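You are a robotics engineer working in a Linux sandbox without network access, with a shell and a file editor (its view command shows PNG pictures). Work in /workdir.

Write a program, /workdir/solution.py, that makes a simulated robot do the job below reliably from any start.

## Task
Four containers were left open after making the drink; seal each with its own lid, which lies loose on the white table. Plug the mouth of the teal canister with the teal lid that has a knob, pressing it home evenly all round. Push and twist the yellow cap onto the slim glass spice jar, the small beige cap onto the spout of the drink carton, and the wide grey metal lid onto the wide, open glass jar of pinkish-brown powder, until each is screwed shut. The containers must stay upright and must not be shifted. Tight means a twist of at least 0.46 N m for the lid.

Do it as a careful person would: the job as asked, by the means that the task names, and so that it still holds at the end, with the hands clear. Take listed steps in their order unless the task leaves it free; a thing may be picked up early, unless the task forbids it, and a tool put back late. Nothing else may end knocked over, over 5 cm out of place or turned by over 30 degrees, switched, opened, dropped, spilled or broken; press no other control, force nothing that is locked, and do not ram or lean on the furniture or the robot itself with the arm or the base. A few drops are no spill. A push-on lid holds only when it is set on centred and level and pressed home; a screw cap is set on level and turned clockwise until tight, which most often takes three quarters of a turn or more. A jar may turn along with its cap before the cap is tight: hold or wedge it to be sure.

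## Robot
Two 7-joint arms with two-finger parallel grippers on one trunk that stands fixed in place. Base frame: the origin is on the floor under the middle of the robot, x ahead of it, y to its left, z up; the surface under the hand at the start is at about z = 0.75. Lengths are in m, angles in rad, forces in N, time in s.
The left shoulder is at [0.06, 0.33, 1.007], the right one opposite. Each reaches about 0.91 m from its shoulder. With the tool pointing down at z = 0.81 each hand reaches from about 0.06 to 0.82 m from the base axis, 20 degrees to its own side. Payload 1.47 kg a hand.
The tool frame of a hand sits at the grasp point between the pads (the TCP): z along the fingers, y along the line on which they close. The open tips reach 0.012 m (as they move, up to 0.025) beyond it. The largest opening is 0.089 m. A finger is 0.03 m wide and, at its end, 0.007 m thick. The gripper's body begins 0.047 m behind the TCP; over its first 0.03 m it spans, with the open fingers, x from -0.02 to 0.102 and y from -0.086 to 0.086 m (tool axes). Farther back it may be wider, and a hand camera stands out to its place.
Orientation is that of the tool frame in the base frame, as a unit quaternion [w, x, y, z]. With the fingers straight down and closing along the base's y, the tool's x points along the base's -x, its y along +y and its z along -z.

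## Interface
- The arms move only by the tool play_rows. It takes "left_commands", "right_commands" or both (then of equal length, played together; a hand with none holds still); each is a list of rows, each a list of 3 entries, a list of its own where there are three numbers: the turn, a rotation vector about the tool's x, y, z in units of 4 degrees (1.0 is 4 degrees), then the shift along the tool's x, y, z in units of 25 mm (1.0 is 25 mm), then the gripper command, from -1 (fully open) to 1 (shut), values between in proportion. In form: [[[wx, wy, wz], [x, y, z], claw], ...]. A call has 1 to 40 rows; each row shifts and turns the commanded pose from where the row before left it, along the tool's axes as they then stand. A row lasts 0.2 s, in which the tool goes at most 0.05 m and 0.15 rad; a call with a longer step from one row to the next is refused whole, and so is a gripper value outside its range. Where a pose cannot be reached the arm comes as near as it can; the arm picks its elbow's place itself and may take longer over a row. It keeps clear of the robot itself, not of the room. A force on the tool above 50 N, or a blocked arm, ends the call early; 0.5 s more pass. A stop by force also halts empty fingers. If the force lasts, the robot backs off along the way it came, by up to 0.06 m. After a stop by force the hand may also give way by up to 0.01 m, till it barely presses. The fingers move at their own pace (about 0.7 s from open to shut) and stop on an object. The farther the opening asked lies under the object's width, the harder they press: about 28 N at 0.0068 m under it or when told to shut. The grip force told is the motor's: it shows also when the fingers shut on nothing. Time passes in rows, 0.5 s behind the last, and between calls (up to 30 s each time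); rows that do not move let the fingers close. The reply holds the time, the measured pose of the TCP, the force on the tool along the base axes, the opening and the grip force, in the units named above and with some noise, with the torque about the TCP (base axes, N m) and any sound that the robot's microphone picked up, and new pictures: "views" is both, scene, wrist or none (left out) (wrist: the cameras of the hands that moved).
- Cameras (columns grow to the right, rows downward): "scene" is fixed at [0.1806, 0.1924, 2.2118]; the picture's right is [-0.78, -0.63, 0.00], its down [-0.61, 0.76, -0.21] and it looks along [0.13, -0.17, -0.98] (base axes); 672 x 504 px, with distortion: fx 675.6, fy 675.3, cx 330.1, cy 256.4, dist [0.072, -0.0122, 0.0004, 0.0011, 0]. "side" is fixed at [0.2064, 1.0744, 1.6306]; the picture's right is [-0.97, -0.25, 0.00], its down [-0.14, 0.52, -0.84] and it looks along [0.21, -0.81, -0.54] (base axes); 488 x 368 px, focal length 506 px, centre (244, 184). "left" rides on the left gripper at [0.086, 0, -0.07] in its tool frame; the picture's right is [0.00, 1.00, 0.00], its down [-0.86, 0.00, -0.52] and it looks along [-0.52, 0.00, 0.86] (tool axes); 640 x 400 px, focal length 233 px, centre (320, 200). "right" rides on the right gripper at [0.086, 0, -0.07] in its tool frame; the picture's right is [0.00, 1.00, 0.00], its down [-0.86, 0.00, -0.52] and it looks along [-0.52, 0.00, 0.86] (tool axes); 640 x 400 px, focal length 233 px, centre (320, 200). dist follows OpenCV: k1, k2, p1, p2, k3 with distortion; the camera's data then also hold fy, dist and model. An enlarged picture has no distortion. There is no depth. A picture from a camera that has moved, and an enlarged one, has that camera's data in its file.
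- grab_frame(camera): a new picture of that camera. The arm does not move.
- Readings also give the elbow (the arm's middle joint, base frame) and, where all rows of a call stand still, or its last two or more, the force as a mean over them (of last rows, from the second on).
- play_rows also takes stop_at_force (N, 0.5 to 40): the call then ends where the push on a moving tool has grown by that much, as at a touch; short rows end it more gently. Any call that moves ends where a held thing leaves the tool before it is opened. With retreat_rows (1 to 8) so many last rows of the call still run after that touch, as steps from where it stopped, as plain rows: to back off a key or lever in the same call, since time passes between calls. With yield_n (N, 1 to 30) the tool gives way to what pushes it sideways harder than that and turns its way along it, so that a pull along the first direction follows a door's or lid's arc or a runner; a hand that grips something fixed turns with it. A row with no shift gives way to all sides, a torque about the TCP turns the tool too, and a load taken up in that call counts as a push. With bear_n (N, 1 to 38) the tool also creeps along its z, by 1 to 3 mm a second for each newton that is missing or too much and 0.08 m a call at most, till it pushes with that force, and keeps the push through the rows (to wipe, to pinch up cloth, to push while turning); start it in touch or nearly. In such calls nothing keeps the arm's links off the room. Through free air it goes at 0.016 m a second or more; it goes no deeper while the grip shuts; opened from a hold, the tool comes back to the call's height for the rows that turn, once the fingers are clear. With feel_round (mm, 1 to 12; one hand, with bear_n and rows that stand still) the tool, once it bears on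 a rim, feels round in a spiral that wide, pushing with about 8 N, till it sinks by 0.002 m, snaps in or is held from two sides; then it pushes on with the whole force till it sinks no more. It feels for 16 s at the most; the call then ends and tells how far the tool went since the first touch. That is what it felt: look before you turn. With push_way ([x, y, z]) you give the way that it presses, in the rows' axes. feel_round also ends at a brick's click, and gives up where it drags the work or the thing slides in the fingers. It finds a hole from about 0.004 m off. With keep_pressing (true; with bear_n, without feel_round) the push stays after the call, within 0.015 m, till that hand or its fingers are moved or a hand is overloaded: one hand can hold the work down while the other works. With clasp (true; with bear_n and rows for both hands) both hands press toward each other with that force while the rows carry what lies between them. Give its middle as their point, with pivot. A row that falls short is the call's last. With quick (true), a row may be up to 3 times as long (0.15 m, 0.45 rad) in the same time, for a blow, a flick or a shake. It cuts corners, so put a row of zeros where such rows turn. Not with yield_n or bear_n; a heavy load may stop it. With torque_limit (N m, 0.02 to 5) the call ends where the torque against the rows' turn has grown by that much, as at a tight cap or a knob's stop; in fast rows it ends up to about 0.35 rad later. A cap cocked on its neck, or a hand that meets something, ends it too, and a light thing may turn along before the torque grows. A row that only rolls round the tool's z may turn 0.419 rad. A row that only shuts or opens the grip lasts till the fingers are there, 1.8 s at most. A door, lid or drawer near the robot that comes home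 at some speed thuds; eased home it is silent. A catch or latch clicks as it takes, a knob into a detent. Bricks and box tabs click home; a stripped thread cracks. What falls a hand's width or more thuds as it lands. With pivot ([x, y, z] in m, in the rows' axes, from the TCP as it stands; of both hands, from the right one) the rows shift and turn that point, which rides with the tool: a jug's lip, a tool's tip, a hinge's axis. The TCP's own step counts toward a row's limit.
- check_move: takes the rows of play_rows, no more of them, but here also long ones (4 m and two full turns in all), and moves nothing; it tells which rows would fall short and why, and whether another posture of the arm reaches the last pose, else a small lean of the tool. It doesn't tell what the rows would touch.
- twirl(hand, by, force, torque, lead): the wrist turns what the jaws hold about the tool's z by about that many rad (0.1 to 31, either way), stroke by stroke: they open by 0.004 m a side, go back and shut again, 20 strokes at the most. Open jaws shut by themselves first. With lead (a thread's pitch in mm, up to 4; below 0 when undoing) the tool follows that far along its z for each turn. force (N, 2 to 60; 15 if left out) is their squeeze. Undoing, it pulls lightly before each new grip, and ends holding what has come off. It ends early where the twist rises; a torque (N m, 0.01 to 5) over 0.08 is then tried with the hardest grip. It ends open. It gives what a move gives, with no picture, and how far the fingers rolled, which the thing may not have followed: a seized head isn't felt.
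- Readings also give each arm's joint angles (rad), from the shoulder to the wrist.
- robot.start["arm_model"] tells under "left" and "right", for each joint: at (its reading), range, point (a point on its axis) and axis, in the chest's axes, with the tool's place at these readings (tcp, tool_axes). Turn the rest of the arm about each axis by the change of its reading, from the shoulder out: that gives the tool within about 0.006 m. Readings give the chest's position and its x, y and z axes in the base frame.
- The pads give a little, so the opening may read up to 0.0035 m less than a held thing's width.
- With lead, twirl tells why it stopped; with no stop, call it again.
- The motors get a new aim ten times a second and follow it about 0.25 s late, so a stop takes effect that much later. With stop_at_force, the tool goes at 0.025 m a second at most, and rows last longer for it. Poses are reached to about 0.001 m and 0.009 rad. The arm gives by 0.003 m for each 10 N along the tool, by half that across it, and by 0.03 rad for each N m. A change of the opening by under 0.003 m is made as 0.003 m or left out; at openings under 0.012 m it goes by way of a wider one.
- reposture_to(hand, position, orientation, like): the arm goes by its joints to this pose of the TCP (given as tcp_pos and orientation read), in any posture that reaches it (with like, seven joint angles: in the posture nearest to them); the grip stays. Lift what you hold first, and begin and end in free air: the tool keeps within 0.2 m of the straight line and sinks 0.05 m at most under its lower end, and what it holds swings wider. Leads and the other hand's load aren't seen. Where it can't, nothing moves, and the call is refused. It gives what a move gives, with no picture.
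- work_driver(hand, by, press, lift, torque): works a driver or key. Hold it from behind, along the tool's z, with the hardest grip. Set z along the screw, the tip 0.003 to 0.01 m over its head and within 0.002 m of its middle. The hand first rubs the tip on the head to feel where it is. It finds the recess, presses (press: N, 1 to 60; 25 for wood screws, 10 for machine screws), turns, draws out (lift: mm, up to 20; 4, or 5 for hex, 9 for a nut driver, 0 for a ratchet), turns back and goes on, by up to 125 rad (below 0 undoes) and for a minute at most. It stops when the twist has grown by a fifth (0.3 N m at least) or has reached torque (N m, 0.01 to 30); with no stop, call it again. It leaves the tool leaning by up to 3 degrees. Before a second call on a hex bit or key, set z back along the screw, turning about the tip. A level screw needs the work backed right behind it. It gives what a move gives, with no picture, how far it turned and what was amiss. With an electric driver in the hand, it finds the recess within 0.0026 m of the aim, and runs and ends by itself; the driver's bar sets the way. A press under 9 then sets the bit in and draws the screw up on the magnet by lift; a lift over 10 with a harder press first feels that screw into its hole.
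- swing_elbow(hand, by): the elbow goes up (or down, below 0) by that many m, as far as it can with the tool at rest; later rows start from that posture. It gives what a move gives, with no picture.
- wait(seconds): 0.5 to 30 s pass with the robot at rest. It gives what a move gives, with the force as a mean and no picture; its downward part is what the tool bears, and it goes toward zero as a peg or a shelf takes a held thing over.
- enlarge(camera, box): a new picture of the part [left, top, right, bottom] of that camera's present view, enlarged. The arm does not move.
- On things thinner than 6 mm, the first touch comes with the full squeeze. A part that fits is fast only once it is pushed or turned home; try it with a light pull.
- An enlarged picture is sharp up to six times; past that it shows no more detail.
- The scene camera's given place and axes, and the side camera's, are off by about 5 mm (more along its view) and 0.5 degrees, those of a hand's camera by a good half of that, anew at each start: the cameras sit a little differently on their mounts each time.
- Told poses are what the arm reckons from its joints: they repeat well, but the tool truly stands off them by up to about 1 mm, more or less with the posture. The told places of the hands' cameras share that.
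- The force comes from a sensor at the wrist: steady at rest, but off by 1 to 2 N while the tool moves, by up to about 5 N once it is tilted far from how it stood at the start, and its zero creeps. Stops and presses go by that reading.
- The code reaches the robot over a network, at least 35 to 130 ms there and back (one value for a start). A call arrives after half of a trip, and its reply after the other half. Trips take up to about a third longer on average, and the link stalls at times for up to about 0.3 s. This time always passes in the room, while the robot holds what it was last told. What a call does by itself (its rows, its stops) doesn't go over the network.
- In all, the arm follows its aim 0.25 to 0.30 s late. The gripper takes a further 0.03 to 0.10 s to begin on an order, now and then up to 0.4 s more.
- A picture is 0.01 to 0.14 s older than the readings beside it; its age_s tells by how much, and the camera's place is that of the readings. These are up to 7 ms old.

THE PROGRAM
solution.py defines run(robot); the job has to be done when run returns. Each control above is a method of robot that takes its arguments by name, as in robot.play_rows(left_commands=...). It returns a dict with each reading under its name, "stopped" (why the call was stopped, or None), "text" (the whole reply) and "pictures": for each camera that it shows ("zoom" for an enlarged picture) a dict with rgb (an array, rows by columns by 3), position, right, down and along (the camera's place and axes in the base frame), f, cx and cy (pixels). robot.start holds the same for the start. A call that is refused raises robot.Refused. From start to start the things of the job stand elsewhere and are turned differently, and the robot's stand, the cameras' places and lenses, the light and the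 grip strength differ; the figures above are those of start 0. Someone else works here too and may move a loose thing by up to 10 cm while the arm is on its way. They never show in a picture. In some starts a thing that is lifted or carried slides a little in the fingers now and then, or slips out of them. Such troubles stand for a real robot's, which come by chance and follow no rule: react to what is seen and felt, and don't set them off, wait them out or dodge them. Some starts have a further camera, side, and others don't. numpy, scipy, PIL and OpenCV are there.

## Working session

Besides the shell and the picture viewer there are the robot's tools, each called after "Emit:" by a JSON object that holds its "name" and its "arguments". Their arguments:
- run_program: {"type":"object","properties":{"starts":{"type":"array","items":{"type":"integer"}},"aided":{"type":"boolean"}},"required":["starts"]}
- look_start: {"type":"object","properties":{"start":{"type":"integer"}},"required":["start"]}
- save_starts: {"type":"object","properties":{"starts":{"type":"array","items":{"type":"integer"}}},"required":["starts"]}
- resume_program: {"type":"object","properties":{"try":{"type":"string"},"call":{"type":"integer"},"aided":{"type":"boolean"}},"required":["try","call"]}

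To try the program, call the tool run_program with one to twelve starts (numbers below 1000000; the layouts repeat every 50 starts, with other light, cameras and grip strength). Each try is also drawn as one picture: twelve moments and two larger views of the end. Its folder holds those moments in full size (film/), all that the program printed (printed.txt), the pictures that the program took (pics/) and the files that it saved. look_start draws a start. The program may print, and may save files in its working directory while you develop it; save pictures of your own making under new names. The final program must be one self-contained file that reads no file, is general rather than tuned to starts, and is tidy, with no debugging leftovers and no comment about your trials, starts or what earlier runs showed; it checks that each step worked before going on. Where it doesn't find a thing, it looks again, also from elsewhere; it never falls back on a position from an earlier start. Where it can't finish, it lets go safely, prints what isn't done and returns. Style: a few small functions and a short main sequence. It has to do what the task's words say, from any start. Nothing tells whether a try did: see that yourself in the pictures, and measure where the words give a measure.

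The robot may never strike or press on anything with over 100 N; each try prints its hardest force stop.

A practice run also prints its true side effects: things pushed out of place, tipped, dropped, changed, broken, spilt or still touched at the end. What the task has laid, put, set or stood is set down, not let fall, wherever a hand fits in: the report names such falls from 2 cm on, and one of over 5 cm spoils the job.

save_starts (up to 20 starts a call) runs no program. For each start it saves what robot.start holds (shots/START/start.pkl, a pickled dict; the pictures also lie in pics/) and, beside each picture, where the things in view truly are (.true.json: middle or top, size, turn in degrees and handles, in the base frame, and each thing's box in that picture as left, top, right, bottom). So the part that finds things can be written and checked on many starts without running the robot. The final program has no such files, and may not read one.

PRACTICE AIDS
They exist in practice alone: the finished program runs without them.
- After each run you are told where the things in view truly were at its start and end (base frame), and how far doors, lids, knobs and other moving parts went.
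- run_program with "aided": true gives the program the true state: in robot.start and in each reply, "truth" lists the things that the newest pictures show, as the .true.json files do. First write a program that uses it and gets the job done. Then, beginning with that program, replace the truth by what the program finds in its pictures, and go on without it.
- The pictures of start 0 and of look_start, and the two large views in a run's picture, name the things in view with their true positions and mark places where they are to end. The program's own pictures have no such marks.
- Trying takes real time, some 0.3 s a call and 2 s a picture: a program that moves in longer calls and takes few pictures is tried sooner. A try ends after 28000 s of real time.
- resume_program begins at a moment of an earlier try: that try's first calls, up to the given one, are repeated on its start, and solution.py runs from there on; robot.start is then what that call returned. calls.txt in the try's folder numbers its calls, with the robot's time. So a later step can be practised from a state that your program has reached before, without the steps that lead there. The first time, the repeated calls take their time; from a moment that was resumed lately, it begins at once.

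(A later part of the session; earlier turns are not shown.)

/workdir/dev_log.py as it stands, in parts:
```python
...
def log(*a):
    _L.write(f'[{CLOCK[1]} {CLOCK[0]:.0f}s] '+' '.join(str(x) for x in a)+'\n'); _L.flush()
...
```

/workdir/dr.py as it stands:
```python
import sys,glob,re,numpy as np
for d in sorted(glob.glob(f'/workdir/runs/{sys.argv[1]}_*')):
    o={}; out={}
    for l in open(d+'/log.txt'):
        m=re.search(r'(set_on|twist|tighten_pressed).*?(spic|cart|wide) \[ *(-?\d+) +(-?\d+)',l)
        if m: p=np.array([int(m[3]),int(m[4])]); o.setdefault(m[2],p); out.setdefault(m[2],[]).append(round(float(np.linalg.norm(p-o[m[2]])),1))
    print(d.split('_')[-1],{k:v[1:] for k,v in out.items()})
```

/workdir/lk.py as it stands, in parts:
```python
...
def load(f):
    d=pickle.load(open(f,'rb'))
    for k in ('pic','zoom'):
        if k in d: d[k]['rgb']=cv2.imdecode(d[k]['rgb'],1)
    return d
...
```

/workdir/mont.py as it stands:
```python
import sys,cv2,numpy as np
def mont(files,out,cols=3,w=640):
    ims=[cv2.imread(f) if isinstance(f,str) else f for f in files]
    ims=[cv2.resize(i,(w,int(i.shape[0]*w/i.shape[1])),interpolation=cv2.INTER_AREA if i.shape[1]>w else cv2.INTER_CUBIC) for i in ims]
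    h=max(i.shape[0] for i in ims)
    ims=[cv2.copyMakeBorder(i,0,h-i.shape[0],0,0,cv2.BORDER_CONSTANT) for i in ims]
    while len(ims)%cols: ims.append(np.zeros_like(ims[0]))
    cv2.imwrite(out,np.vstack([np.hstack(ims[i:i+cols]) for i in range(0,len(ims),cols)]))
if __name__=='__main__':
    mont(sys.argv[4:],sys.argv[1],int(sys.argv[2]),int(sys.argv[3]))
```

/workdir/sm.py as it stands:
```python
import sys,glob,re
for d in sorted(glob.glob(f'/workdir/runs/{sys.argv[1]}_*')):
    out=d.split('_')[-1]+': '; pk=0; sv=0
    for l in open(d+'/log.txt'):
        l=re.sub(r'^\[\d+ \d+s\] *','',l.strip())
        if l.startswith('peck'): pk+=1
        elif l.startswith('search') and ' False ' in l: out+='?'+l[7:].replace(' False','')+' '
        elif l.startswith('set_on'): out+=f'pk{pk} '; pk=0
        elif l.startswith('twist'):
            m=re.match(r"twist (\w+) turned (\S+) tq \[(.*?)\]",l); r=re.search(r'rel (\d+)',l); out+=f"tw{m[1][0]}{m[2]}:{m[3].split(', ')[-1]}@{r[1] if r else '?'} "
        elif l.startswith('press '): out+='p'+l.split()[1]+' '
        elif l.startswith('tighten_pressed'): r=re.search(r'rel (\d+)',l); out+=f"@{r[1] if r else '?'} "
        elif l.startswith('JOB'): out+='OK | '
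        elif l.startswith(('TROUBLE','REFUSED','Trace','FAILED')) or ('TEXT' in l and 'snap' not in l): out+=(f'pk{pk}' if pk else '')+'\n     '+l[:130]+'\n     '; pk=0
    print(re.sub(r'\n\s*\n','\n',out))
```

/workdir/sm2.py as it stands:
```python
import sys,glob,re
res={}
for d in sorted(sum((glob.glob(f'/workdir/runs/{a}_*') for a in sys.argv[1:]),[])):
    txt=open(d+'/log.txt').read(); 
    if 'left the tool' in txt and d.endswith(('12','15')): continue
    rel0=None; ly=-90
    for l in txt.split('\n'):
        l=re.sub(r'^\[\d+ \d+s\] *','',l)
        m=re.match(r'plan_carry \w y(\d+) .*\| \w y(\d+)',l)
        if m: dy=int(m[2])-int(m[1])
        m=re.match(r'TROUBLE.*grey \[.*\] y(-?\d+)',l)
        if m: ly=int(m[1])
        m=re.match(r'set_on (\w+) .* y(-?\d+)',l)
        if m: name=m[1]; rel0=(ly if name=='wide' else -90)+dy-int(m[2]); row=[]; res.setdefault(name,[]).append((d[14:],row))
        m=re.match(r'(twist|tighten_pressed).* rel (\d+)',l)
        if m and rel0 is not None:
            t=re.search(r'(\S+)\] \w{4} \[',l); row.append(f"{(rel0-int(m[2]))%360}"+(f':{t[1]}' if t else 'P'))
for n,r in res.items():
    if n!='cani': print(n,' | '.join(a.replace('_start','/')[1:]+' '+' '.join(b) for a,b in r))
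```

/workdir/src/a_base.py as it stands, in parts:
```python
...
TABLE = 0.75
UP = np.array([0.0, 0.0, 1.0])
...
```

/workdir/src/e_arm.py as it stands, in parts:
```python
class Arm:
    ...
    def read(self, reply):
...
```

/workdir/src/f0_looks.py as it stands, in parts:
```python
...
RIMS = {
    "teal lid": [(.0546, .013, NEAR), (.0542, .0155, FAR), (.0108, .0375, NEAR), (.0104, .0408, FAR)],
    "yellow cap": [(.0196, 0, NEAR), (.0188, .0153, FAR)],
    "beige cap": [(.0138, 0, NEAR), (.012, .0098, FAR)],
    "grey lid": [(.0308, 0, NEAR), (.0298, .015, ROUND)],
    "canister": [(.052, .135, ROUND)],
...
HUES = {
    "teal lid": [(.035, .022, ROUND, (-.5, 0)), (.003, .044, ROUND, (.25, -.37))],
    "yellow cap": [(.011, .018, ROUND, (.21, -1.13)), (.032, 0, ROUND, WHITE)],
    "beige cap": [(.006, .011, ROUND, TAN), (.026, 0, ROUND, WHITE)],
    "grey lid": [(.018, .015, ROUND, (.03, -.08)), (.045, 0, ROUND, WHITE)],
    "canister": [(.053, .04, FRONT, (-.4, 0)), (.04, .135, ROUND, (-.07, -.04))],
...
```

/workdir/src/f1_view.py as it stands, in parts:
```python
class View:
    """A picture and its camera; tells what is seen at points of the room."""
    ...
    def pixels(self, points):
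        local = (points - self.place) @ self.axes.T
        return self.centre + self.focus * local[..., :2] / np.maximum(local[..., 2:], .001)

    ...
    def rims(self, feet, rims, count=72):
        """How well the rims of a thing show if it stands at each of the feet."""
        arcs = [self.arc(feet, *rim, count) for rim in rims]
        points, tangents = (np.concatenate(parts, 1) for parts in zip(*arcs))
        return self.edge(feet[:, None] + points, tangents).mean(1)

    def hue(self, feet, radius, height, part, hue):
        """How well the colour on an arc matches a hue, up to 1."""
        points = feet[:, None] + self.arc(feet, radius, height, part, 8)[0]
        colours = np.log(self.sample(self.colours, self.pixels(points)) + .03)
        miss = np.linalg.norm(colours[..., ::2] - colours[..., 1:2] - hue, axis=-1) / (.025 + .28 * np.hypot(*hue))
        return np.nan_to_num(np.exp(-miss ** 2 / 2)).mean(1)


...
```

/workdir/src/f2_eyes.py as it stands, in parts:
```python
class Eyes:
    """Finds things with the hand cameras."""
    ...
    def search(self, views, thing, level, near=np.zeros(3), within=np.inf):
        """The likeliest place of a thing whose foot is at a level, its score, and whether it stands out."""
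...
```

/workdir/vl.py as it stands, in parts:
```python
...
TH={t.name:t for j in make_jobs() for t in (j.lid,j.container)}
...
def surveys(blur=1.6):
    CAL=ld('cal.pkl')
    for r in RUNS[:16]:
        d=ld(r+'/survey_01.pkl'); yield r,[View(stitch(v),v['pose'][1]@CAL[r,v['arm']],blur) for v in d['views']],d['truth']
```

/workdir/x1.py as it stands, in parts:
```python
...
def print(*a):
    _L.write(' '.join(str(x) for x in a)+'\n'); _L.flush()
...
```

Emit:
{"name": "run_program", "arguments": {"starts": [1,2,8,4,14,17,18,19], "aided": true}}

```text
start 1: the program ran to its end; ended at 353 s after 221 calls; force stops 0; side effects: none; picture: runs/044_start1/film.png
truly, at the start (base frame, m): canister middle [0.412, 0.208, 0.817], turned 117.0 degrees; spice jar middle [0.422, 0.096, 0.8], turned 167.0 degrees; almond drink carton middle [0.344, -0.147, 0.851], turned -139.0 degrees; carob jar middle [0.762, 0.26, 0.801], turned 161.0 degrees; lid middle [0.55, 0.268, 0.759], turned -90.0 degrees; lid middle [0.48, -0.232, 0.755], turned -90.0 degrees; lid middle [0.63, 0.358, 0.757], turned -90.0 degrees
truly, at the end (base frame, m): canister middle [0.412, 0.208, 0.817], turned 117.0 degrees; spice jar middle [0.422, 0.102, 0.8], turned 109.0 degrees; almond drink carton middle [0.344, -0.147, 0.851], turned -139.0 degrees; carob jar middle [0.762, 0.26, 0.801], turned 161.0 degrees; lid middle [0.422, 0.102, 0.845], turned -142.0 degrees; lid middle [0.412, 0.209, 0.894], turned -90.0 degrees; lid middle [0.63, 0.358, 0.757], turned -90.0 degrees; lid middle [0.48, -0.232, 0.755], turned -90.0 degrees; kitchen scale tare button middle [0.622, 0.441, 0.769], slid to -0.0 (shut 0.0, open 0.002); small dish middle [0.825, 0.087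, 0.763], turned -90.0 degrees
truly, parts that move: kitchen scale tare button slides from 0 (shut) to 2 (open) mm: -0 at the start, -0 to -0 on the way, -0 at the end; syrup bottle flip lid turns from 0 (shut) to 150 (open) degrees: -0 at the start, -0 to -0 on the way, -0 at the end

start 2: the program ran to its end; ended at 625 s after 399 calls; force stops 0; side effects: none; picture: runs/044_start2/film.png
truly, at the start (base frame, m): canister middle [0.361, -0.186, 0.817], turned -3.0 degrees; spice jar middle [0.593, 0.155, 0.8], turned 2.0 degrees; almond drink carton middle [0.335, -0.072, 0.851], turned 89.0 degrees; carob jar middle [0.764, 0.221, 0.801], turned -25.0 degrees; lid middle [0.424, -0.28, 0.755], turned -90.0 degrees; lid middle [0.494, 0.22, 0.759], turned -90.0 degrees
truly, at the end (base frame, m): canister middle [0.361, -0.186, 0.817], turned -3.0 degrees; spice jar middle [0.591, 0.157, 0.8], turned -55.0 degrees; almond drink carton middle [0.334, -0.072, 0.851], turned 89.0 degrees; carob jar middle [0.767, 0.223, 0.801], turned -138.0 degrees; lid middle [0.361, -0.186, 0.894], turned -119.0 degrees
truly, parts that move: syrup bottle flip lid turns from 0 (shut) to 150 (open) degrees: -0 at the start, -0 to -0 on the way, -0 at the end; kitchen scale tare button slides from 0 (shut) to 2 (open) mm: -0 at the start, -0 to -0 on the way, -0 at the end
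canister: sealed
spice jar: sealed
carton: sealed
wide jar: sealed

start 8: the program ran to its end; ended at 550 s after 352 calls; force stops 0; side effects: none; picture: runs/044_start8/film.png
truly, at the start (base frame, m): canister middle [0.413, 0.032, 0.817], turned -13.0 degrees; spice jar middle [0.573, 0.207, 0.8], turned 53.0 degrees; almond drink carton middle [0.616, -0.164, 0.851], turned 68.0 degrees; carob jar middle [0.874, 0.236, 0.801], turned 38.0 degrees; lid middle [0.434, -0.28, 0.755], turned -90.0 degrees; lid middle [0.504, 0.22, 0.759], turned -90.0 degrees
truly, at the end (base frame, m): canister middle [0.413, 0.032, 0.817], turned -13.0 degrees; spice jar middle [0.57, 0.207, 0.8], turned -8.0 degrees; almond drink carton middle [0.616, -0.165, 0.851], turned 67.0 degrees; carob jar middle [0.872, 0.235, 0.801], turned -23.0 degrees
truly, parts that move: syrup bottle flip lid turns from 0 (shut) to 150 (open) degrees: -0 at the start, -0 to -0 on the way, -0 at the end; kitchen scale tare button slides from 0 (shut) to 2 (open) mm: -0 at the start, -0 to -0 on the way, -0 at the end
canister: sealed
spice jar: sealed
carton: sealed
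wide jar: sealed

start 4: the program ran to its end; ended at 628 s after 408 calls; force stops 0; side effects: none; picture: runs/044_start4/film.png
truly, at the start (base frame, m): canister middle [0.276, -0.153, 0.817], turned 52.0 degrees; spice jar middle [0.546, -0.009, 0.8], turned -5.0 degrees; almond drink carton middle [0.267, -0.412, 0.851], turned -62.0 degrees; carob jar middle [0.842, 0.022, 0.801], turned -77.0 degrees; lid middle [0.45, 0.063, 0.759], turned -90.0 degrees; lid middle [0.53, 0.153, 0.757], turned -90.0 degrees; kitchen scale tare button middle [0.522, 0.241, 0.769], slid to -0.0 (shut 0.0, open 0.002); lid middle [0.6, -0.117, 0.772], turned -90.0 degrees; kitchen scale middle [0.605, 0.3, 0.759], turned -87.0 degrees
truly, at the end (base frame, m): canister middle [0.276, -0.153, 0.817], turned 52.0 degrees; spice jar middle [0.55, -0.007, 0.8], turned -66.0 degrees; almond drink carton middle [0.272, -0.409, 0.851], turned -72.0 degrees; carob jar middle [0.845, 0.018, 0.801], turned -142.0 degrees; lid middle [0.272, -0.409, 0.951], turned 0.0 degrees; lid middle [0.276, -0.153, 0.894], turned -50.0 degrees
truly, parts that move: kitchen scale tare button slides from 0 (shut) to 2 (open) mm: -0 at the start, -0 to -0 on the way, -0 at the end; syrup bottle flip lid turns from 0 (shut) to 150 (open) degrees: -0 at the start, -0 to -0 on the way, -0 at the end
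canister: sealed
spice jar: sealed
carton: sealed
wide jar: sealed

start 14: the program ran to its end; ended at 717 s after 469 calls; force stops 0; side effects: none; picture: runs/044_start14/film.png
truly, at the start (base frame, m): canister middle [0.369, -0.117, 0.817], turned 66.0 degrees; spice jar middle [0.358, 0.09, 0.8], turned -123.0 degrees; almond drink carton middle [0.597, -0.121, 0.851], turned 5.0 degrees; carob jar middle [0.674, 0.381, 0.801], turned 51.0 degrees; lid middle [0.497, 0.27, 0.759], turned -90.0 degrees; lid middle [0.427, -0.23, 0.755], turned -90.0 degrees
truly, at the end (base frame, m): canister middle [0.369, -0.116, 0.817], turned 66.0 degrees; spice jar middle [0.352, 0.09, 0.8], turned 178.0 degrees; almond drink carton middle [0.599, -0.125, 0.851], turned 2.0 degrees; carob jar middle [0.674, 0.381, 0.801], turned 51.0 degrees
truly, parts that move: syrup bottle flip lid turns from 0 (shut) to 150 (open) degrees: -0 at the start, -0 to -0 on the way, -0 at the end; kitchen scale tare button slides from 0 (shut) to 2 (open) mm: -0 at the start, -0 to -0 on the way, -0 at the end
canister: sealed
spice jar: sealed
carton: sealed
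wide jar: not done: the hand met something on its way down to the grey lid

start 17: the program ran to its end; ended at 536 s after 337 calls; force stops 0; side effects: none; picture: runs/044_start17/film.png
truly, at the start (base frame, m): canister middle [0.354, -0.051, 0.817], turned 107.0 degrees; spice jar middle [0.631, -0.102, 0.8], turned 42.0 degrees; almond drink carton middle [0.44, -0.181, 0.851], turned -19.0 degrees; carob jar middle [0.768, 0.123, 0.801], turned 40.0 degrees; lid middle [0.58, 0.17, 0.759], turned -90.0 degrees
truly, at the end (base frame, m): canister middle [0.353, -0.051, 0.817], turned 107.0 degrees; spice jar middle [0.631, -0.106, 0.8], turned -17.0 degrees; almond drink carton middle [0.439, -0.179, 0.851], turned -21.0 degrees; carob jar middle [0.771, 0.127, 0.801], turned -36.0 degrees; lid middle [0.439, -0.179, 0.951], turned 8.0 degrees
truly, parts that move: kitchen scale tare button slides from 0 (shut) to 2 (open) mm: -0 at the start, -0 to -0 on the way, -0 at the end; syrup bottle flip lid turns from 0 (shut) to 150 (open) degrees: -0 at the start, -0 to -0 on the way, -0 at the end
canister: sealed
spice jar: sealed
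carton: sealed
wide jar: sealed

start 18: the program ran to its end; ended at 642 s after 403 calls; force stops 0; side effects: none; picture: runs/044_start18/film.png
truly, at the start (base frame, m): canister middle [0.447, 0.029, 0.817], turned -123.0 degrees; spice jar middle [0.45, -0.089, 0.8], turned -71.0 degrees; almond drink carton middle [0.614, -0.264, 0.851], turned -18.0 degrees; carob jar middle [0.808, 0.157, 0.801], turned -3.0 degrees; lid middle [0.473, -0.28, 0.755], turned -90.0 degrees; lid middle [0.543, 0.22, 0.759], turned -90.0 degrees
truly, at the end (base frame, m): canister middle [0.446, 0.029, 0.817], turned -124.0 degrees; spice jar middle [0.449, -0.092, 0.8], turned -136.0 degrees; almond drink carton middle [0.615, -0.263, 0.851], turned -18.0 degrees; carob jar middle [0.809, 0.16, 0.801], turned -81.0 degrees; lid middle [0.615, -0.263, 0.951], turned 149.0 degrees
truly, parts that move: syrup bottle flip lid turns from 0 (shut) to 150 (open) degrees: -0 at the start, -0 to -0 on the way, -0 at the end; kitchen scale tare button slides from 0 (shut) to 2 (open) mm: -0 at the start, -0 to -0 on the way, -0 at the end
canister: sealed
spice jar: sealed
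carton: sealed
wide jar: sealed

start 19: the program ran to its end; ended at 615 s after 404 calls; force stops 0; side effects: none; picture: runs/044_start19/film.png
truly, at the start (base frame, m): canister middle [0.468, -0.084, 0.817], turned 178.0 degrees; spice jar middle [0.452, 0.061, 0.8], turned 107.0 degrees; almond drink carton middle [0.66, -0.272, 0.851], turned -151.0 degrees; carob jar middle [0.817, 0.1, 0.801], turned -71.0 degrees; lid middle [0.479, 0.12, 0.759], turned -90.0 degrees; lid middle [0.559, 0.21, 0.757], turned -90.0 degrees; kitchen scale tare button middle [0.522, 0.341, 0.769], slid to -0.0 (shut 0.0, open 0.002)
truly, at the end (base frame, m): canister middle [0.468, -0.084, 0.817], turned 178.0 degrees; spice jar middle [0.454, 0.062, 0.8], turned 46.0 degrees; almond drink carton middle [0.66, -0.275, 0.851], turned -158.0 degrees; carob jar middle [0.816, 0.103, 0.801], turned -151.0 degrees
truly, parts that move: kitchen scale tare button slides from 0 (shut) to 2 (open) mm: -0 at the start, -0 to -0 on the way, -0 at the end; syrup bottle flip lid turns from 0 (shut) to 150 (open) degrees: -0 at the start, -0 to -0 on the way, -0 at the end
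canister: sealed
spice jar: sealed
carton: sealed
wide jar: sealed
```

```bash
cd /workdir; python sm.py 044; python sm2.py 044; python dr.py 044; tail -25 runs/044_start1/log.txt
```

```text
spic 44/1 244:0.01 | 44/14 242:0.04 255:[0.57 | 44/17 243:0.06 256:[0.56 | 44/18 243:0.11 259:0.63 | 44/19 244:-0.02 259:0.61 | 44/2 242:0.04 255:[0.67 | 44/4 243:0.02 256:0.57 | 44/8 243:-0.1 256:[0.59
cart 44/14 248:0.14 267:0.62 | 44/17 253:0.15 270:0.55 | 44/18 252:0.11 270:0.55 | 44/19 250:0.13 271:0.58 | 44/2 220:0.13 269:0.62 | 44/4 248:0.13 269:0.58 | 44/8 248:0.14 269:0.58
wide 44/14  | 44/17 250:0.06 256P | 44/18 247:0.17 257P | 44/19 249:0.25 256P | 44/2 244:0.11 257P | 44/4 245:0.09 254P | 44/8 250:0.14 258P
start1 {'spic': [5.0]}
start14 {'spic': [5.4, 7.0], 'cart': [2.2, 4.5], 'wide': []}
start17 {'spic': [3.2, 3.2], 'cart': [1.0, 1.4], 'wide': [2.8, 5.7]}
start18 {'spic': [1.0, 1.4], 'cart': [1.4, 1.4], 'wide': [1.0, 3.6]}
start19 {'spic': [2.0, 3.2], 'cart': [2.0, 2.0], 'wide': [2.0, 4.0]}
start2 {'spic': [3.6, 3.6], 'cart': [0.0, 2.0], 'wide': [8.5, 4.5]}
start4 {'spic': [4.5, 6.3], 'cart': [3.6, 5.0], 'wide': [7.2, 6.4]}
start8 {'spic': [2.2, 3.2], 'cart': [0.0, 1.0], 'wide': [1.0, 2.0]}
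[207 330s]    search wide jar 0.23 True [ 0. -3.]
[211 342s]    locate yellow cap [2.1 1.7] 0.71
[213 344s]    locate yellow cap [1.5 2.5] 0.60
[221 353s] Traceback (most recent call last):
  File "solution.py", line 1084, in run
    try: _run(Spy(robot))
         ~~~~^^^^^^^^^^^^
  File "solution.py", line 1002, in run
    look_first = attempt(arms, job, jobs, eyes, look_first)
  File "solution.py", line 1081, in attempt
    r=_attempt(arms,job,*a); log('JOB' if job.done else 'TROUBLE',job.lid.name,job.done,'' if job.done else job.fault); return r
  File "solution.py", line 988, in attempt
    job.done = seal(arms, job, things, eyes)
               ~~~~^^^^^^^^^^^^^^^^^^^^^^^^^
  File "solution.py", line 967, in seal
    twist(route, job, 15, .11, *((3.6, 6.2) if job.container.length else (5.3, 5.3)))
    ~~~~~^^^^^^^^^^^^^^^^^^^^^^^^^^^^^^^^^^^^^^^^^^^^^^^^^^^^^^^^^^^^^^^^^^^^^^^^^^^^
  File "solution.py", line 1037, in g
    r=f(*a,**k); log(name,show(r,*a)); return r
                          ~~~~^^^^^^
  File "solution.py", line 1048, in <lambda>
    traced('twist',lambda r,rt,j,*a:f'{r} turned {j.turned:.1f} tq {rt.arm.last} '+_ts(rt.arm,j))
                                                                    ^^^^^^^^^^^
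AttributeError: 'Arm' object has no attribute 'last'
Traceback (most recent call last):
  File "/workdir/sm.py", line 10, in <module>
    m=re.match(r"twist (\w+) turned (\S+) tq \[(.*?)\]",l); r=re.search(r'rel (\d+)',l); out+=f"tw{m[1][0]}{m[2]}:{m[3].split(', ')[-1]}@{r[1] if r else '?'} "
                                                                                                   ~^^^
TypeError: 'NoneType' object is not subscriptable
```

```bash
cd /workdir; cut -c1-170 runs/044_start1/log.txt | grep -v calibrate | sed -n '8,200p' | awk '/peck/{printf "%s ", $NF; next} {print}'; echo ======; grep -n "carton\b.*True\|JOB" runs/044_start14/log.txt | tail -3; awk '/JOB beige/{f=1} f' runs/044_start14/log.txt | cut -c1-150 | grep -v calibrate | head -50
```

```text
[14 19s]    search grey lid 0.15 False [  3. -17.]
[14 19s]    search wide jar 0.20 True [ 0. -3.]
[26 42s]    search teal lid 0.57 True [-1. -2.]
[26 42s]    search canister 0.39 True [-1. -2.]
[26 42s]    search yellow cap 0.48 True [-1. -2.]
[26 42s]    search spice jar 0.19 True [ 1. -1.]
[26 42s]    search beige cap 0.43 True [ 0. -0.]
[26 42s]    search carton 0.47 True [ 1. -1.]
[26 42s]    fit_yaw 1
[26 42s]    search grey lid 0.19 True [ 0. -5.]
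[26 42s]    search wide jar 0.25 False [ 0. -3.]
[38 70s]    search teal lid 0.57 True [-1. -2.]
[38 70s]    search canister 0.39 True [-1. -2.]
[38 70s]    search yellow cap 0.49 True [-1. -2.]
[38 70s]    search spice jar 0.19 True [ 1. -1.]
[38 70s]    search beige cap 0.43 True [ 0. -0.]
[38 70s]    search carton 0.48 True [ 1. -1.]
[38 70s]    fit_yaw 1
[38 70s]    search grey lid 0.24 True [ 0. -2.]
[38 70s]    search wide jar 0.27 True [ 0. -3.]
[38 70s] plan_carry l y340 l0 s0.0 1.0 | l y340 l0 s0.0 1.0
[42 97s]    locate teal lid [-0.5 -0.2] 0.63
[44 99s]    locate teal lid [-0.3  0. ] 0.58
[53 111s]    locate canister [-0.1  0.6] 0.38
[54 111s]    in_hand [-1.1 -0.7  0.8] 0.20 err [2.7 2.4 1. ] tilt 7
15.2 -0.4 [63 123s] set_on cani [412 208 817] y117 t0
[65 125s]    TEXT: play_rows ['heard: snap']
[67 126s]    locate teal lid [-1.2 -0.1] 0.58
[73 132s] touch 1.2
[78 145s] press 0.01
[82 149s] touch 0.9
[82 149s] press_home True snap True cani [412 208 817] y117 t0 teal [412 209 894] y-90 t0 rel 153.0
[86 155s] JOB teal lid True 
[86 155s] plan_carry l y40 l0 s0.0 1.0 | l y290 l0 s0.6 1.1
[90 162s]    locate yellow cap [ 0.4 -1.6] 0.58
[92 163s]    locate yellow cap [-0.2 -1.2] 0.63
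[101 175s]    locate spice jar [-0.2  0.6] 0.61
[102 175s]    in_hand [-0.3 -1.2  0.3] 0.57 err [0.9 0.4 0.6] tilt 0
20.5 2.3 [110 185s] set_on spic [422  96 800] y167 t0
[180 287s] twist False turned 5.3 tq [0.02, 0.01, 0.01, 0.06, 0.01] spic [422 101 800] y109 t0 yell [422 101 845] y-142 t0 rel 109.0
[182 288s]    locate yellow cap [0.9 1.6] 0.69
[185 294s] plan_teamwork r y120 l1.4 s0.0 -0.5 | l y280 l0 s0.2 0.7
[189 303s]    locate yellow cap [1.6 2. ] 0.63
[195 315s] TROUBLE yellow cap False the hand met something on its way down to the spice jar
[207 330s]    search yellow cap 0.19 False [-53. -24.]
[207 330s]    search spice jar 0.07 False [  49. -330.]
[207 330s]    search yellow cap 0.56 True [ 1. -0.]
[207 330s]    search beige cap 0.37 True [ 0. -0.]
[207 330s]    search carton 0.42 True [ 1. -1.]
[207 330s]    fit_yaw 1
[207 330s]    search grey lid 0.17 True [  3. -17.]
[207 330s]    search wide jar 0.23 True [ 0. -3.]
[211 342s]    locate yellow cap [2.1 1.7] 0.71
[213 344s]    locate yellow cap [1.5 2.5] 0.60
[221 353s] Traceback (most recent call last):
  File "solution.py", line 1084, in run
    try: _run(Spy(robot))
         ~~~~^^^^^^^^^^^^
  File "solution.py", line 1002, in run
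    look_first = attempt(arms, job, jobs, eyes, look_first)
  File "solution.py", line 1081, in attempt
    r=_attempt(arms,job,*a); log('JOB' if job.done else 'TROUBLE',job.lid.name,job.done,'' if job.done else job.fault); return r
  File "solution.py", line 988, in attempt
    job.done = seal(arms, job, things, eyes)
               ~~~~^^^^^^^^^^^^^^^^^^^^^^^^^
  File "solution.py", line 967, in seal
    twist(route, job, 15, .11, *((3.6, 6.2) if job.container.length else (5.3, 5.3)))
    ~~~~~^^^^^^^^^^^^^^^^^^^^^^^^^^^^^^^^^^^^^^^^^^^^^^^^^^^^^^^^^^^^^^^^^^^^^^^^^^^^
  File "solution.py", line 1037, in g
    r=f(*a,**k); log(name,show(r,*a)); return r
                          ~~~~^^^^^^
  File "solution.py", line 1048, in <lambda>
    traced('twist',lambda r,rt,j,*a:f'{r} turned {j.turned:.1f} tq {rt.arm.last} '+_ts(rt.arm,j))
                                                                    ^^^^^^^^^^^
AttributeError: 'Arm' object has no attribute 'last'

======
36:[69 120s] JOB teal lid True 
55:[167 275s] JOB yellow cap True 
75:[294 455s] JOB beige cap True 
[294 455s] JOB beige cap True 
[294 455s] plan_carry l y0 l0.35 s0.0 0.9 | l y0 l0.35 s1.4 1.4
[298 461s]    locate grey lid [0.2 0.7] 0.44
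[300 463s]    locate grey lid [1.1 0.3] 0.42
[309 477s]    locate wide jar [  89.7 -289.2] 0.41
[310 477s]    in_hand [ 0.2  0.4 -2.2] 0.53 err [-0.2  0.7 -2.7] tilt 0
[315 486s]    peck -3.4
[319 491s]    peck -4.0
[319 491s] set_on wide [674 381 801] y51 t0
[332 515s] TROUBLE grey lid False the grey lid is not between the fingers
[344 530s]    search grey lid 0.31 True [3. 1.]
[344 530s]    search wide jar 0.18 True [1. 2.]
[344 530s]    search grey lid 0.24 False [-12.  37.]
[344 530s] plan_carry l y340 l0.35 s0.0 0.9 | l y0 l0.35 s1.4 1.5
[348 539s]    locate grey lid [-3.   3.4] 0.33
[350 540s]    locate grey lid [-4.1 -1.8] 0.25
[357 551s] TROUBLE grey lid False the hand met something on its way down to the grey lid
[369 564s]    search grey lid 0.37 True [3. 1.]
[369 564s]    search wide jar 0.16 True [ 1. -1.]
[369 564s]    search grey lid 0.07 False [-93. 274.]
[369 564s] plan_carry l y0 l0.35 s0.0 0.9 | l y0 l0.35 s1.4 1.5
[373 575s]    locate grey lid [ 2.8 -1.9] 0.31
[375 577s]    locate grey lid [-10.9   1.2] 0.25
[382 588s] TROUBLE grey lid False the hand met something on its way down to the grey lid
[394 602s]    search grey lid 0.41 True [4. 1.]
[394 602s]    search wide jar 0.16 False [1. 2.]
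[394 602s]    search grey lid 0.06 False [-92. 283.]
[406 619s]    search grey lid 0.41 True [4. 1.]
[406 619s]    search wide jar 0.25 True [1. 2.]
[406 619s]    search grey lid 0.08 False [-89. 289.]
[406 619s] plan_carry l y320 l0.35 s0.0 0.9 | l y0 l0.35 s1.4 1.5
[410 631s]    locate grey lid [-2.8  2.7] 0.33
[412 633s]    locate grey lid [-5.  -0.4] 0.25
[419 644s] TROUBLE grey lid False the hand met something on its way down to the grey lid
[431 658s]    search grey lid 0.40 True [4. 1.]
[431 658s]    search wide jar 0.17 True [ 1. -1.]
[431 658s]    search grey lid 0.07 False [-92. 274.]
[431 658s] plan_carry l y20 l0.35 s0.0 0.9 | l y0 l0.35 s1.4 1.5
[435 666s]    locate grey lid [ 0.2 -0.4] 0.34
[437 668s]    locate grey lid [-1.  -2.1] 0.28
[444 679s] TROUBLE grey lid False the hand met something on its way down to the grey lid
[456 695s]    search grey lid 0.41 True [4. 1.]
[456 695s]    search wide jar 0.16 True [1. 2.]
[456 695s]    search grey lid 0.06 False [-92. 280.]
[456 695s] plan_carry l y300 l0.35 s0.0 0.9 | l y0 l0.35 s1.4 1.5
[460 705s]    locate grey lid [-3.2  1.9] 0.32
[462 706s]    locate grey lid [ 0.6 -1. ] 0.24
[469 717s] TROUBLE grey lid False the hand met something on its way down to the grey lid
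```

```bash
cd /workdir; grep -n "wide jar" runs/044_start14/log.txt | head -5 | cut -c1-120; ls runs/044_start14/pics | tr '\n' ' ' | cut -c1-1500; cat shots/14/pics/*scene*.true.json | python -c "
import json,sys
d=json.load(sys.stdin)
for t in (d if isinstance(d,list) else d.get('things',d)): print(t.get('name'),t.get('centre') or t.get('middle'),t.get('size'))"
```

```text
11:[14 19s]    search wide jar 0.16 False [ 1. -1.]
20:[26 41s]    search wide jar 0.27 True [  82. -286.]
79:[309 477s]    locate wide jar [  89.7 -289.2] 0.41
86:[344 530s]    search wide jar 0.18 True [1. 2.]
93:[369 564s]    search wide jar 0.16 True [ 1. -1.]
000_left.json 000_left.png 000_right.json 000_right.png 000_scene.json 000_scene.png 000_side.json 000_side.png 003_zoom.json 003_zoom.png 004_left.json 004_left.png 007_left.json 007_left.png 012_zoom.json 012_zoom.png 013_right.json 013_right.png 015_right.json 015_right.png 020_left.json 020_left.png 023_left.json 023_left.png 028_right.json 028_right.png 030_right.json 030_right.png 037_zoom.json 037_zoom.png 039_zoom.json 039_zoom.png 050_zoom.json 050_zoom.png 051_zoom.json 051_zoom.png 062_zoom.json 062_zoom.png 090_zoom.json 090_zoom.png 092_zoom.json 092_zoom.png 101_zoom.json 101_zoom.png 102_zoom.json 102_zoom.png 159_zoom.json 159_zoom.png 167_zoom.json 167_zoom.png 177_zoom.json 177_zoom.png 179_zoom.json 179_zoom.png 201_zoom.json 201_zoom.png 203_zoom.json 203_zoom.png 213_zoom.json 213_zoom.png 214_zoom.json 214_zoom.png 278_zoom.json 278_zoom.png 279_zoom.json 279_zoom.png 286_zoom.json 286_zoom.png 296_zoom.json 296_zoom.png 298_zoom.json 298_zoom.png 337_zoom.json 337_zoom.png 340_zoom.json 340_zoom.png 349_zoom.json 349_zoom.png 350_zoom.json 350_zoom.png 377_left.json 377_left.png 379_left.json 379_left.png 383_right.json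 383_right.png 385_right.json 385_right.png 390_zoom.json 390_zoom.png 392_zoom.json 392_zoom.png 403_left.json 403_left.png 405_left.json 405_left.png 409_right.json 409_right.png 411_right.json 411_right.png 417_zoom.json 417_zoom.png 419_zoom.json 419_zoom.png 429_left.json 429_left.png 431_left.json 431_left.png 435_right.json 435_rig
canister [0.369, -0.117, 0.817] [0.106, 0.106, 0.135]
spice jar [0.358, 0.09, 0.8] [0.043, 0.043, 0.1]
almond drink carton [0.597, -0.121, 0.851] [0.09, 0.061, 0.203]
carob jar [0.674, 0.381, 0.801] [0.072, 0.072, 0.103]
lid [0.497, 0.27, 0.759] [0.039, 0.039, 0.018]
lid [0.427, -0.23, 0.755] [0.027, 0.027, 0.011]
```

View /workdir/runs/044_start14/film.png

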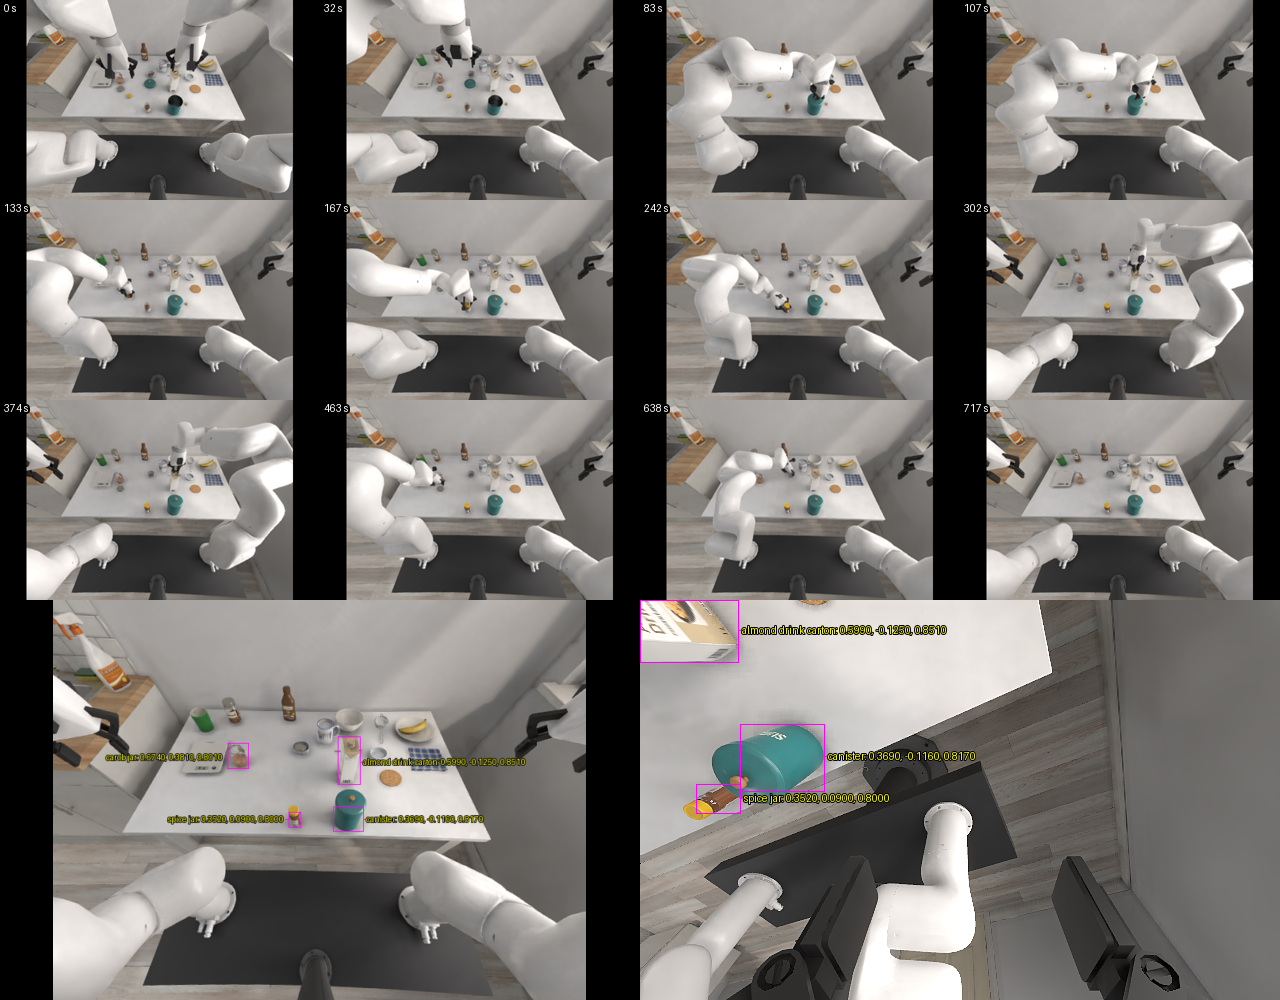

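```bash
cd /workdir; P=runs/044_start14/pics; python mont.py v/m.png 3 1500 $P/004_left.png $P/020_left.png $P/028_right.png $P/023_left.png $P/349_zoom.png $P/390_zoom.png; cat vl.py
```

```text
import sys,pickle,glob,time
for n in ('a_base','b_model','c_things','f0_looks','f1_view'): exec(open(f'/workdir/src/{n}.py').read())
np.set_printoptions(precision=2,suppress=True,linewidth=200)
def dec(p): p=dict(p); p['rgb']=cv2.imdecode(p['rgb'],1); return p
def ld(f): return pickle.load(open(f,'rb'))
RUNS=sorted(glob.glob('/workdir/runs/03[56]_*')+glob.glob('/workdir/runs/040_*'))
TH={t.name:t for j in make_jobs() for t in (j.lid,j.container)}
def looks(what=None,name=None):
    for r in RUNS:
        for f in sorted(glob.glob(r+'/look_*.pkl')):
            d=IDX.get(f) or IDX.setdefault(f,ld(f))
            if what in (None,d['what']) and name in (None,d['name']):
                t=d['truth'].get(d['name'])
                if t is None: continue
                d['run'],d['file']=r,f; d['true']=np.r_[t['centre'][:2],d['guess'][2]]; d['tilt']=t['tilt']; d['tz']=t['foot_top_z'][0]; d['tyaw']=np.radians(t['yaw']); yield d
IDX={}
def stitch(v):
    t=[dec(x) for x in v['tiles'][:4]]; return dict(t[0],rgb=np.vstack([np.hstack([t[0]['rgb'],t[1]['rgb']]),np.hstack([t[2]['rgb'],t[3]['rgb']])]))
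def surveys(blur=1.6):
    CAL=ld('cal.pkl')
    for r in RUNS[:16]:
        d=ld(r+'/survey_01.pkl'); yield r,[View(stitch(v),v['pose'][1]@CAL[r,v['arm']],blur) for v in d['views']],d['truth']
```

View /workdir/v/m.png

```text
read_image /workdir/v/m.png failed: ret.returncode=1, ret.stderr=b'convert: the picture is 4500x1874 pixels; each side may be at most 4096\n'
```

```bash
cd /workdir; P=runs/044_start14/pics; python mont.py v/m.png 3 480 $P/004_left.png $P/020_left.png $P/028_right.png $P/023_left.png $P/349_zoom.png $P/390_zoom.png
```

```text
(no output)
```

View /workdir/v/m.png

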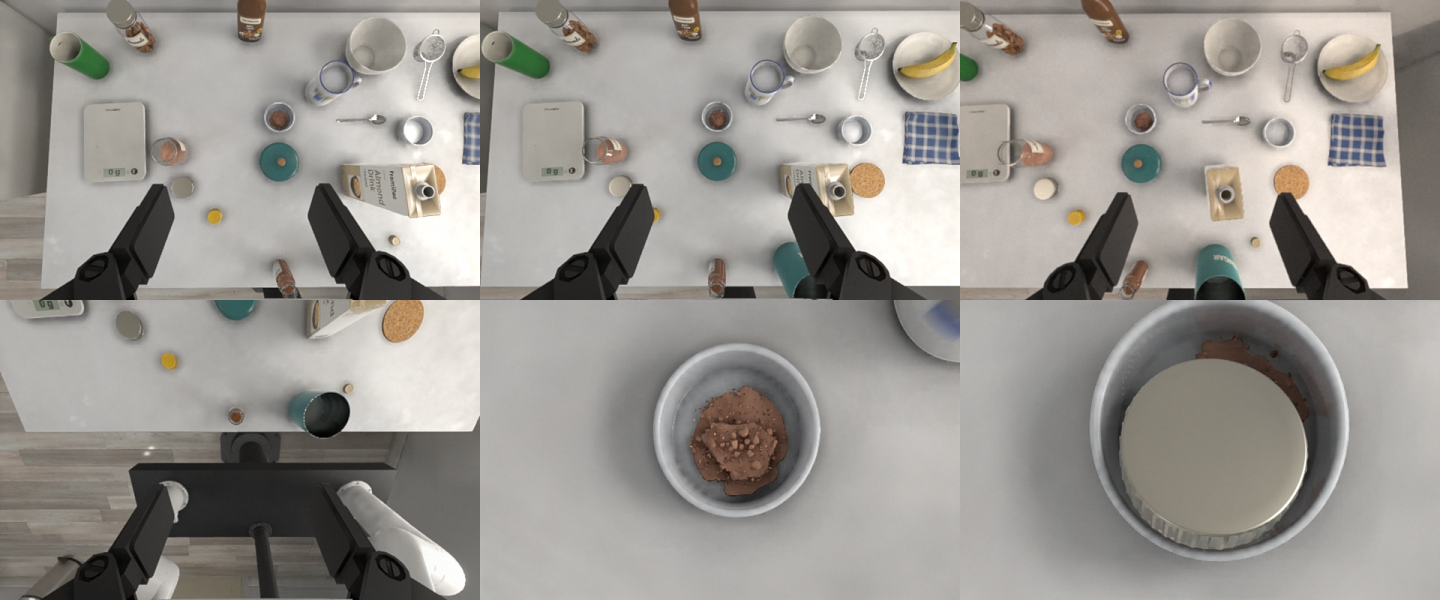

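```bash
cd /workdir; cat runs/044_start14/pics/004_left.json | head -c 700; echo
cat > sv.py <<'E'
import json,re
exec(open('/workdir/vl.py').read())
exec(open('/workdir/src/f2_eyes.py').read())
def truth_of(start):
    T={}
    for f in glob.glob(f'/workdir/shots/{start%50}/pics/*.true.json'):
        d=json.load(open(f))
        for t in (d if isinstance(d,list) else d.get('things',d)):
            if 'size' not in t: continue
            n=t['name']
            if n=='lid':
                n={27:'beige cap',39:'yellow cap',61:'grey lid',112:'teal lid'}.get(int(round(t['size'][0]*1000)),'lid?')
                if n=='grey lid' and t['centre'][2]>.8: continue
            T[{'almond drink carton':'carton','carob jar':'wide jar'}.get(n,n)]=np.array(t['centre'])
    return T
def first_survey(r):
    L=open(r+'/log.txt').read().split('plan_carry')[0]; n=4*L.count('search teal lid')
    cal=[np.array(list(map(float,m.split())))/1000 for m in re.findall(r'calibrate \[(.*?)\]',L)]
    fs=[f for f in sorted(glob.glob(r+'/pics/*.json')) if re.search(r'\d_(left|right)\.json',f) and '/000_' not in f][:n]
    V=[]
    for f in fs:
        c=json.load(open(f)); c=c.get('camera',c)
        p={k:np.array(c[k]) for k in('position','right','down','along','f','cx','cy')}; p['rgb']=cv2.imread(f[:-4]+'png')[...,::-1].copy()
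        R=np.array([p['right'],p['down'],p['along']]); ax=R.T@np.array([[0,1,0],[-.86,0,-.52],[-.52,0,.86]])
        V.append(View(p,ax@cal[0 if 'left' in f else -1],.9))
    T=truth_of(int(r.split('start')[-1]))
    for m in re.finditer(r'search (\w+ ?[a-z]*) [\d.]+ \w+ \[(.*?)\]',L): pass
    return V,T
E
python - <<'E'
exec(open('/workdir/sv.py').read())
for r in sorted(glob.glob('/workdir/runs/04[14]_*')):
    V,T=first_survey(r); print(r[-11:],len(V),[n for n in TH if n not in T])
for r,V,T in surveys(): print(r[-11:],len(V),[n for n in TH if n not in T],V[0].colours.shape,[v.place.round(2) for v in V][:4]); break
E
```

```text
{"position": [0.6504, 0.2005, 1.2563], "right": [-0.0016, -1.0, -0.0024], "down": [-0.9982, 0.0017, -0.0602], "along": [0.0602, 0.0023, -0.9982], "f": 232.7, "cx": 320.0, "cy": 200.0, "age_s": 0.024}
/041_start1 12 ['teal lid']
041_start11 4 ['teal lid', 'yellow cap', 'grey lid']
/041_start2 12 ['teal lid', 'grey lid']
/041_start3 4 ['teal lid', 'grey lid']
/041_start6 4 []
/041_start8 4 ['teal lid', 'grey lid']
/044_start1 12 ['teal lid']
044_start14 8 ['teal lid', 'grey lid']
044_start17 4 ['teal lid', 'beige cap', 'grey lid']
044_start18 4 ['teal lid', 'grey lid']
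044_start19 4 ['teal lid', 'beige cap']
/044_start2 8 ['teal lid', 'grey lid']
/044_start4 4 ['beige cap']
/044_start8 4 ['teal lid', 'grey lid']
035_start15 4 [] (800, 1280, 3) [array([0.44, 0.2 , 1.31]), array([0.67, 0.2 , 1.26]), array([ 0.44, -0.2 ,  1.3 ]), array([ 0.67, -0.2 ,  1.25])]
```

```bash
cd /workdir; cat > sv2.py <<'E'
exec(open('/workdir/sv.py').read())
G=Eyes.GRID; feet=np.insert(G,2,TABLE,-1)
def maps(views,name,H=None,R=None):
    H=H or HUES[name]; R=R or RIMS[name]
    scores=np.ones((len(views),)+feet.shape[:2])
    for view,score in zip(views,scores):
        for arc in H: score[score>.1]*=view.hue(feet[score>.1],*arc)
        score[score<=.1]=0
        score[score>0]=np.sqrt(score[score>0])*view.rims(feet[score>0],R,16)
        score[:]=cv2.dilate(score,np.ones((3,3)))
    return scores.astype(np.float32)
def inside(views,name):
    out=[]
    for v in views:
        p=v.pixels(feet+UP*TH[name].height/2); out.append(((p>0)&(p<2*v.centre)).all(-1))
    return np.array(out)
if __name__=='__main__':
    D=[]
    for r in sorted(glob.glob('/workdir/runs/04[14]_*')):
        V,T=first_survey(r); M={n:maps(V,n) for n in TH}
        for n in TH:
            if n not in T: T[n]=feet.reshape(-1,3)[cv2.GaussianBlur(np.sort(M[n],0)[-len(V)//2:].mean(0),(0,0),1).argmax()]
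        D.append((r[-11:],M,{n:T[n][:2] for n in TH}))
    for r,V,T in surveys():
        D.append((r[-11:],{n:maps(V,n) for n in TH},{n:np.array(T[n]['centre'][:2]) for n in TH}))
    pickle.dump(D,open('maps.pkl','wb'))
E
time python sv2.py
cat > sv3.py <<'E'
import pickle,numpy as np,cv2
G=np.moveaxis(np.mgrid[.15:1.05:.003, -.55:.55:.003], 0, -1)
D=pickle.load(open('maps.pkl','rb'))
AG={'top2':lambda s:np.sort(s,0)[-2:].mean(0),'half':lambda s:np.sort(s,0)[-len(s)//2:].mean(0),'mean':lambda s:s.mean(0),'sqrt':lambda s:np.sqrt(np.maximum(s,0)).mean(0)**2,
 'sq3/4':lambda s:np.sqrt(np.maximum(np.sort(s,0)[len(s)//4:],0)).mean(0)**2}
for n in D[0][1]:
    print(n)
    for k,f in AG.items():
        R=[];S=[]
        for r,M,T in D:
            for c in range(4,len(M[n])+1,4):
                t=cv2.GaussianBlur(f(M[n][:c]),(0,0),1); d=np.linalg.norm(G-T[n],axis=-1)
                R.append(t[d<.012].max()/t[d>.03].max()); S.append(t[d<.012].max())
        print(f'   {k:6s} ratio',np.round(np.sort(R)[:6],2),'med',np.round(np.median(R),1),'score',np.round(np.sort(S)[:3],2),np.round(np.median(S),2))
E
python sv3.py
```

```text
Traceback (most recent call last):
  File "/workdir/sv2.py", line 25, in <module>
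    D.append((r[-11:],{n:maps(V,n) for n in TH},{n:np.array(T[n]['centre'][:2]) for n in TH}))
                                                            ~^^^
KeyError: 'teal lid'

real	2m46.104s
user	2m34.815s
sys	0m15.368s
Traceback (most recent call last):
  File "/workdir/sv3.py", line 3, in <module>
    D=pickle.load(open('maps.pkl','rb'))
                  ~~~~^^^^^^^^^^^^^^^^^
FileNotFoundError: [Errno 2] No such file or directory: 'maps.pkl'
```

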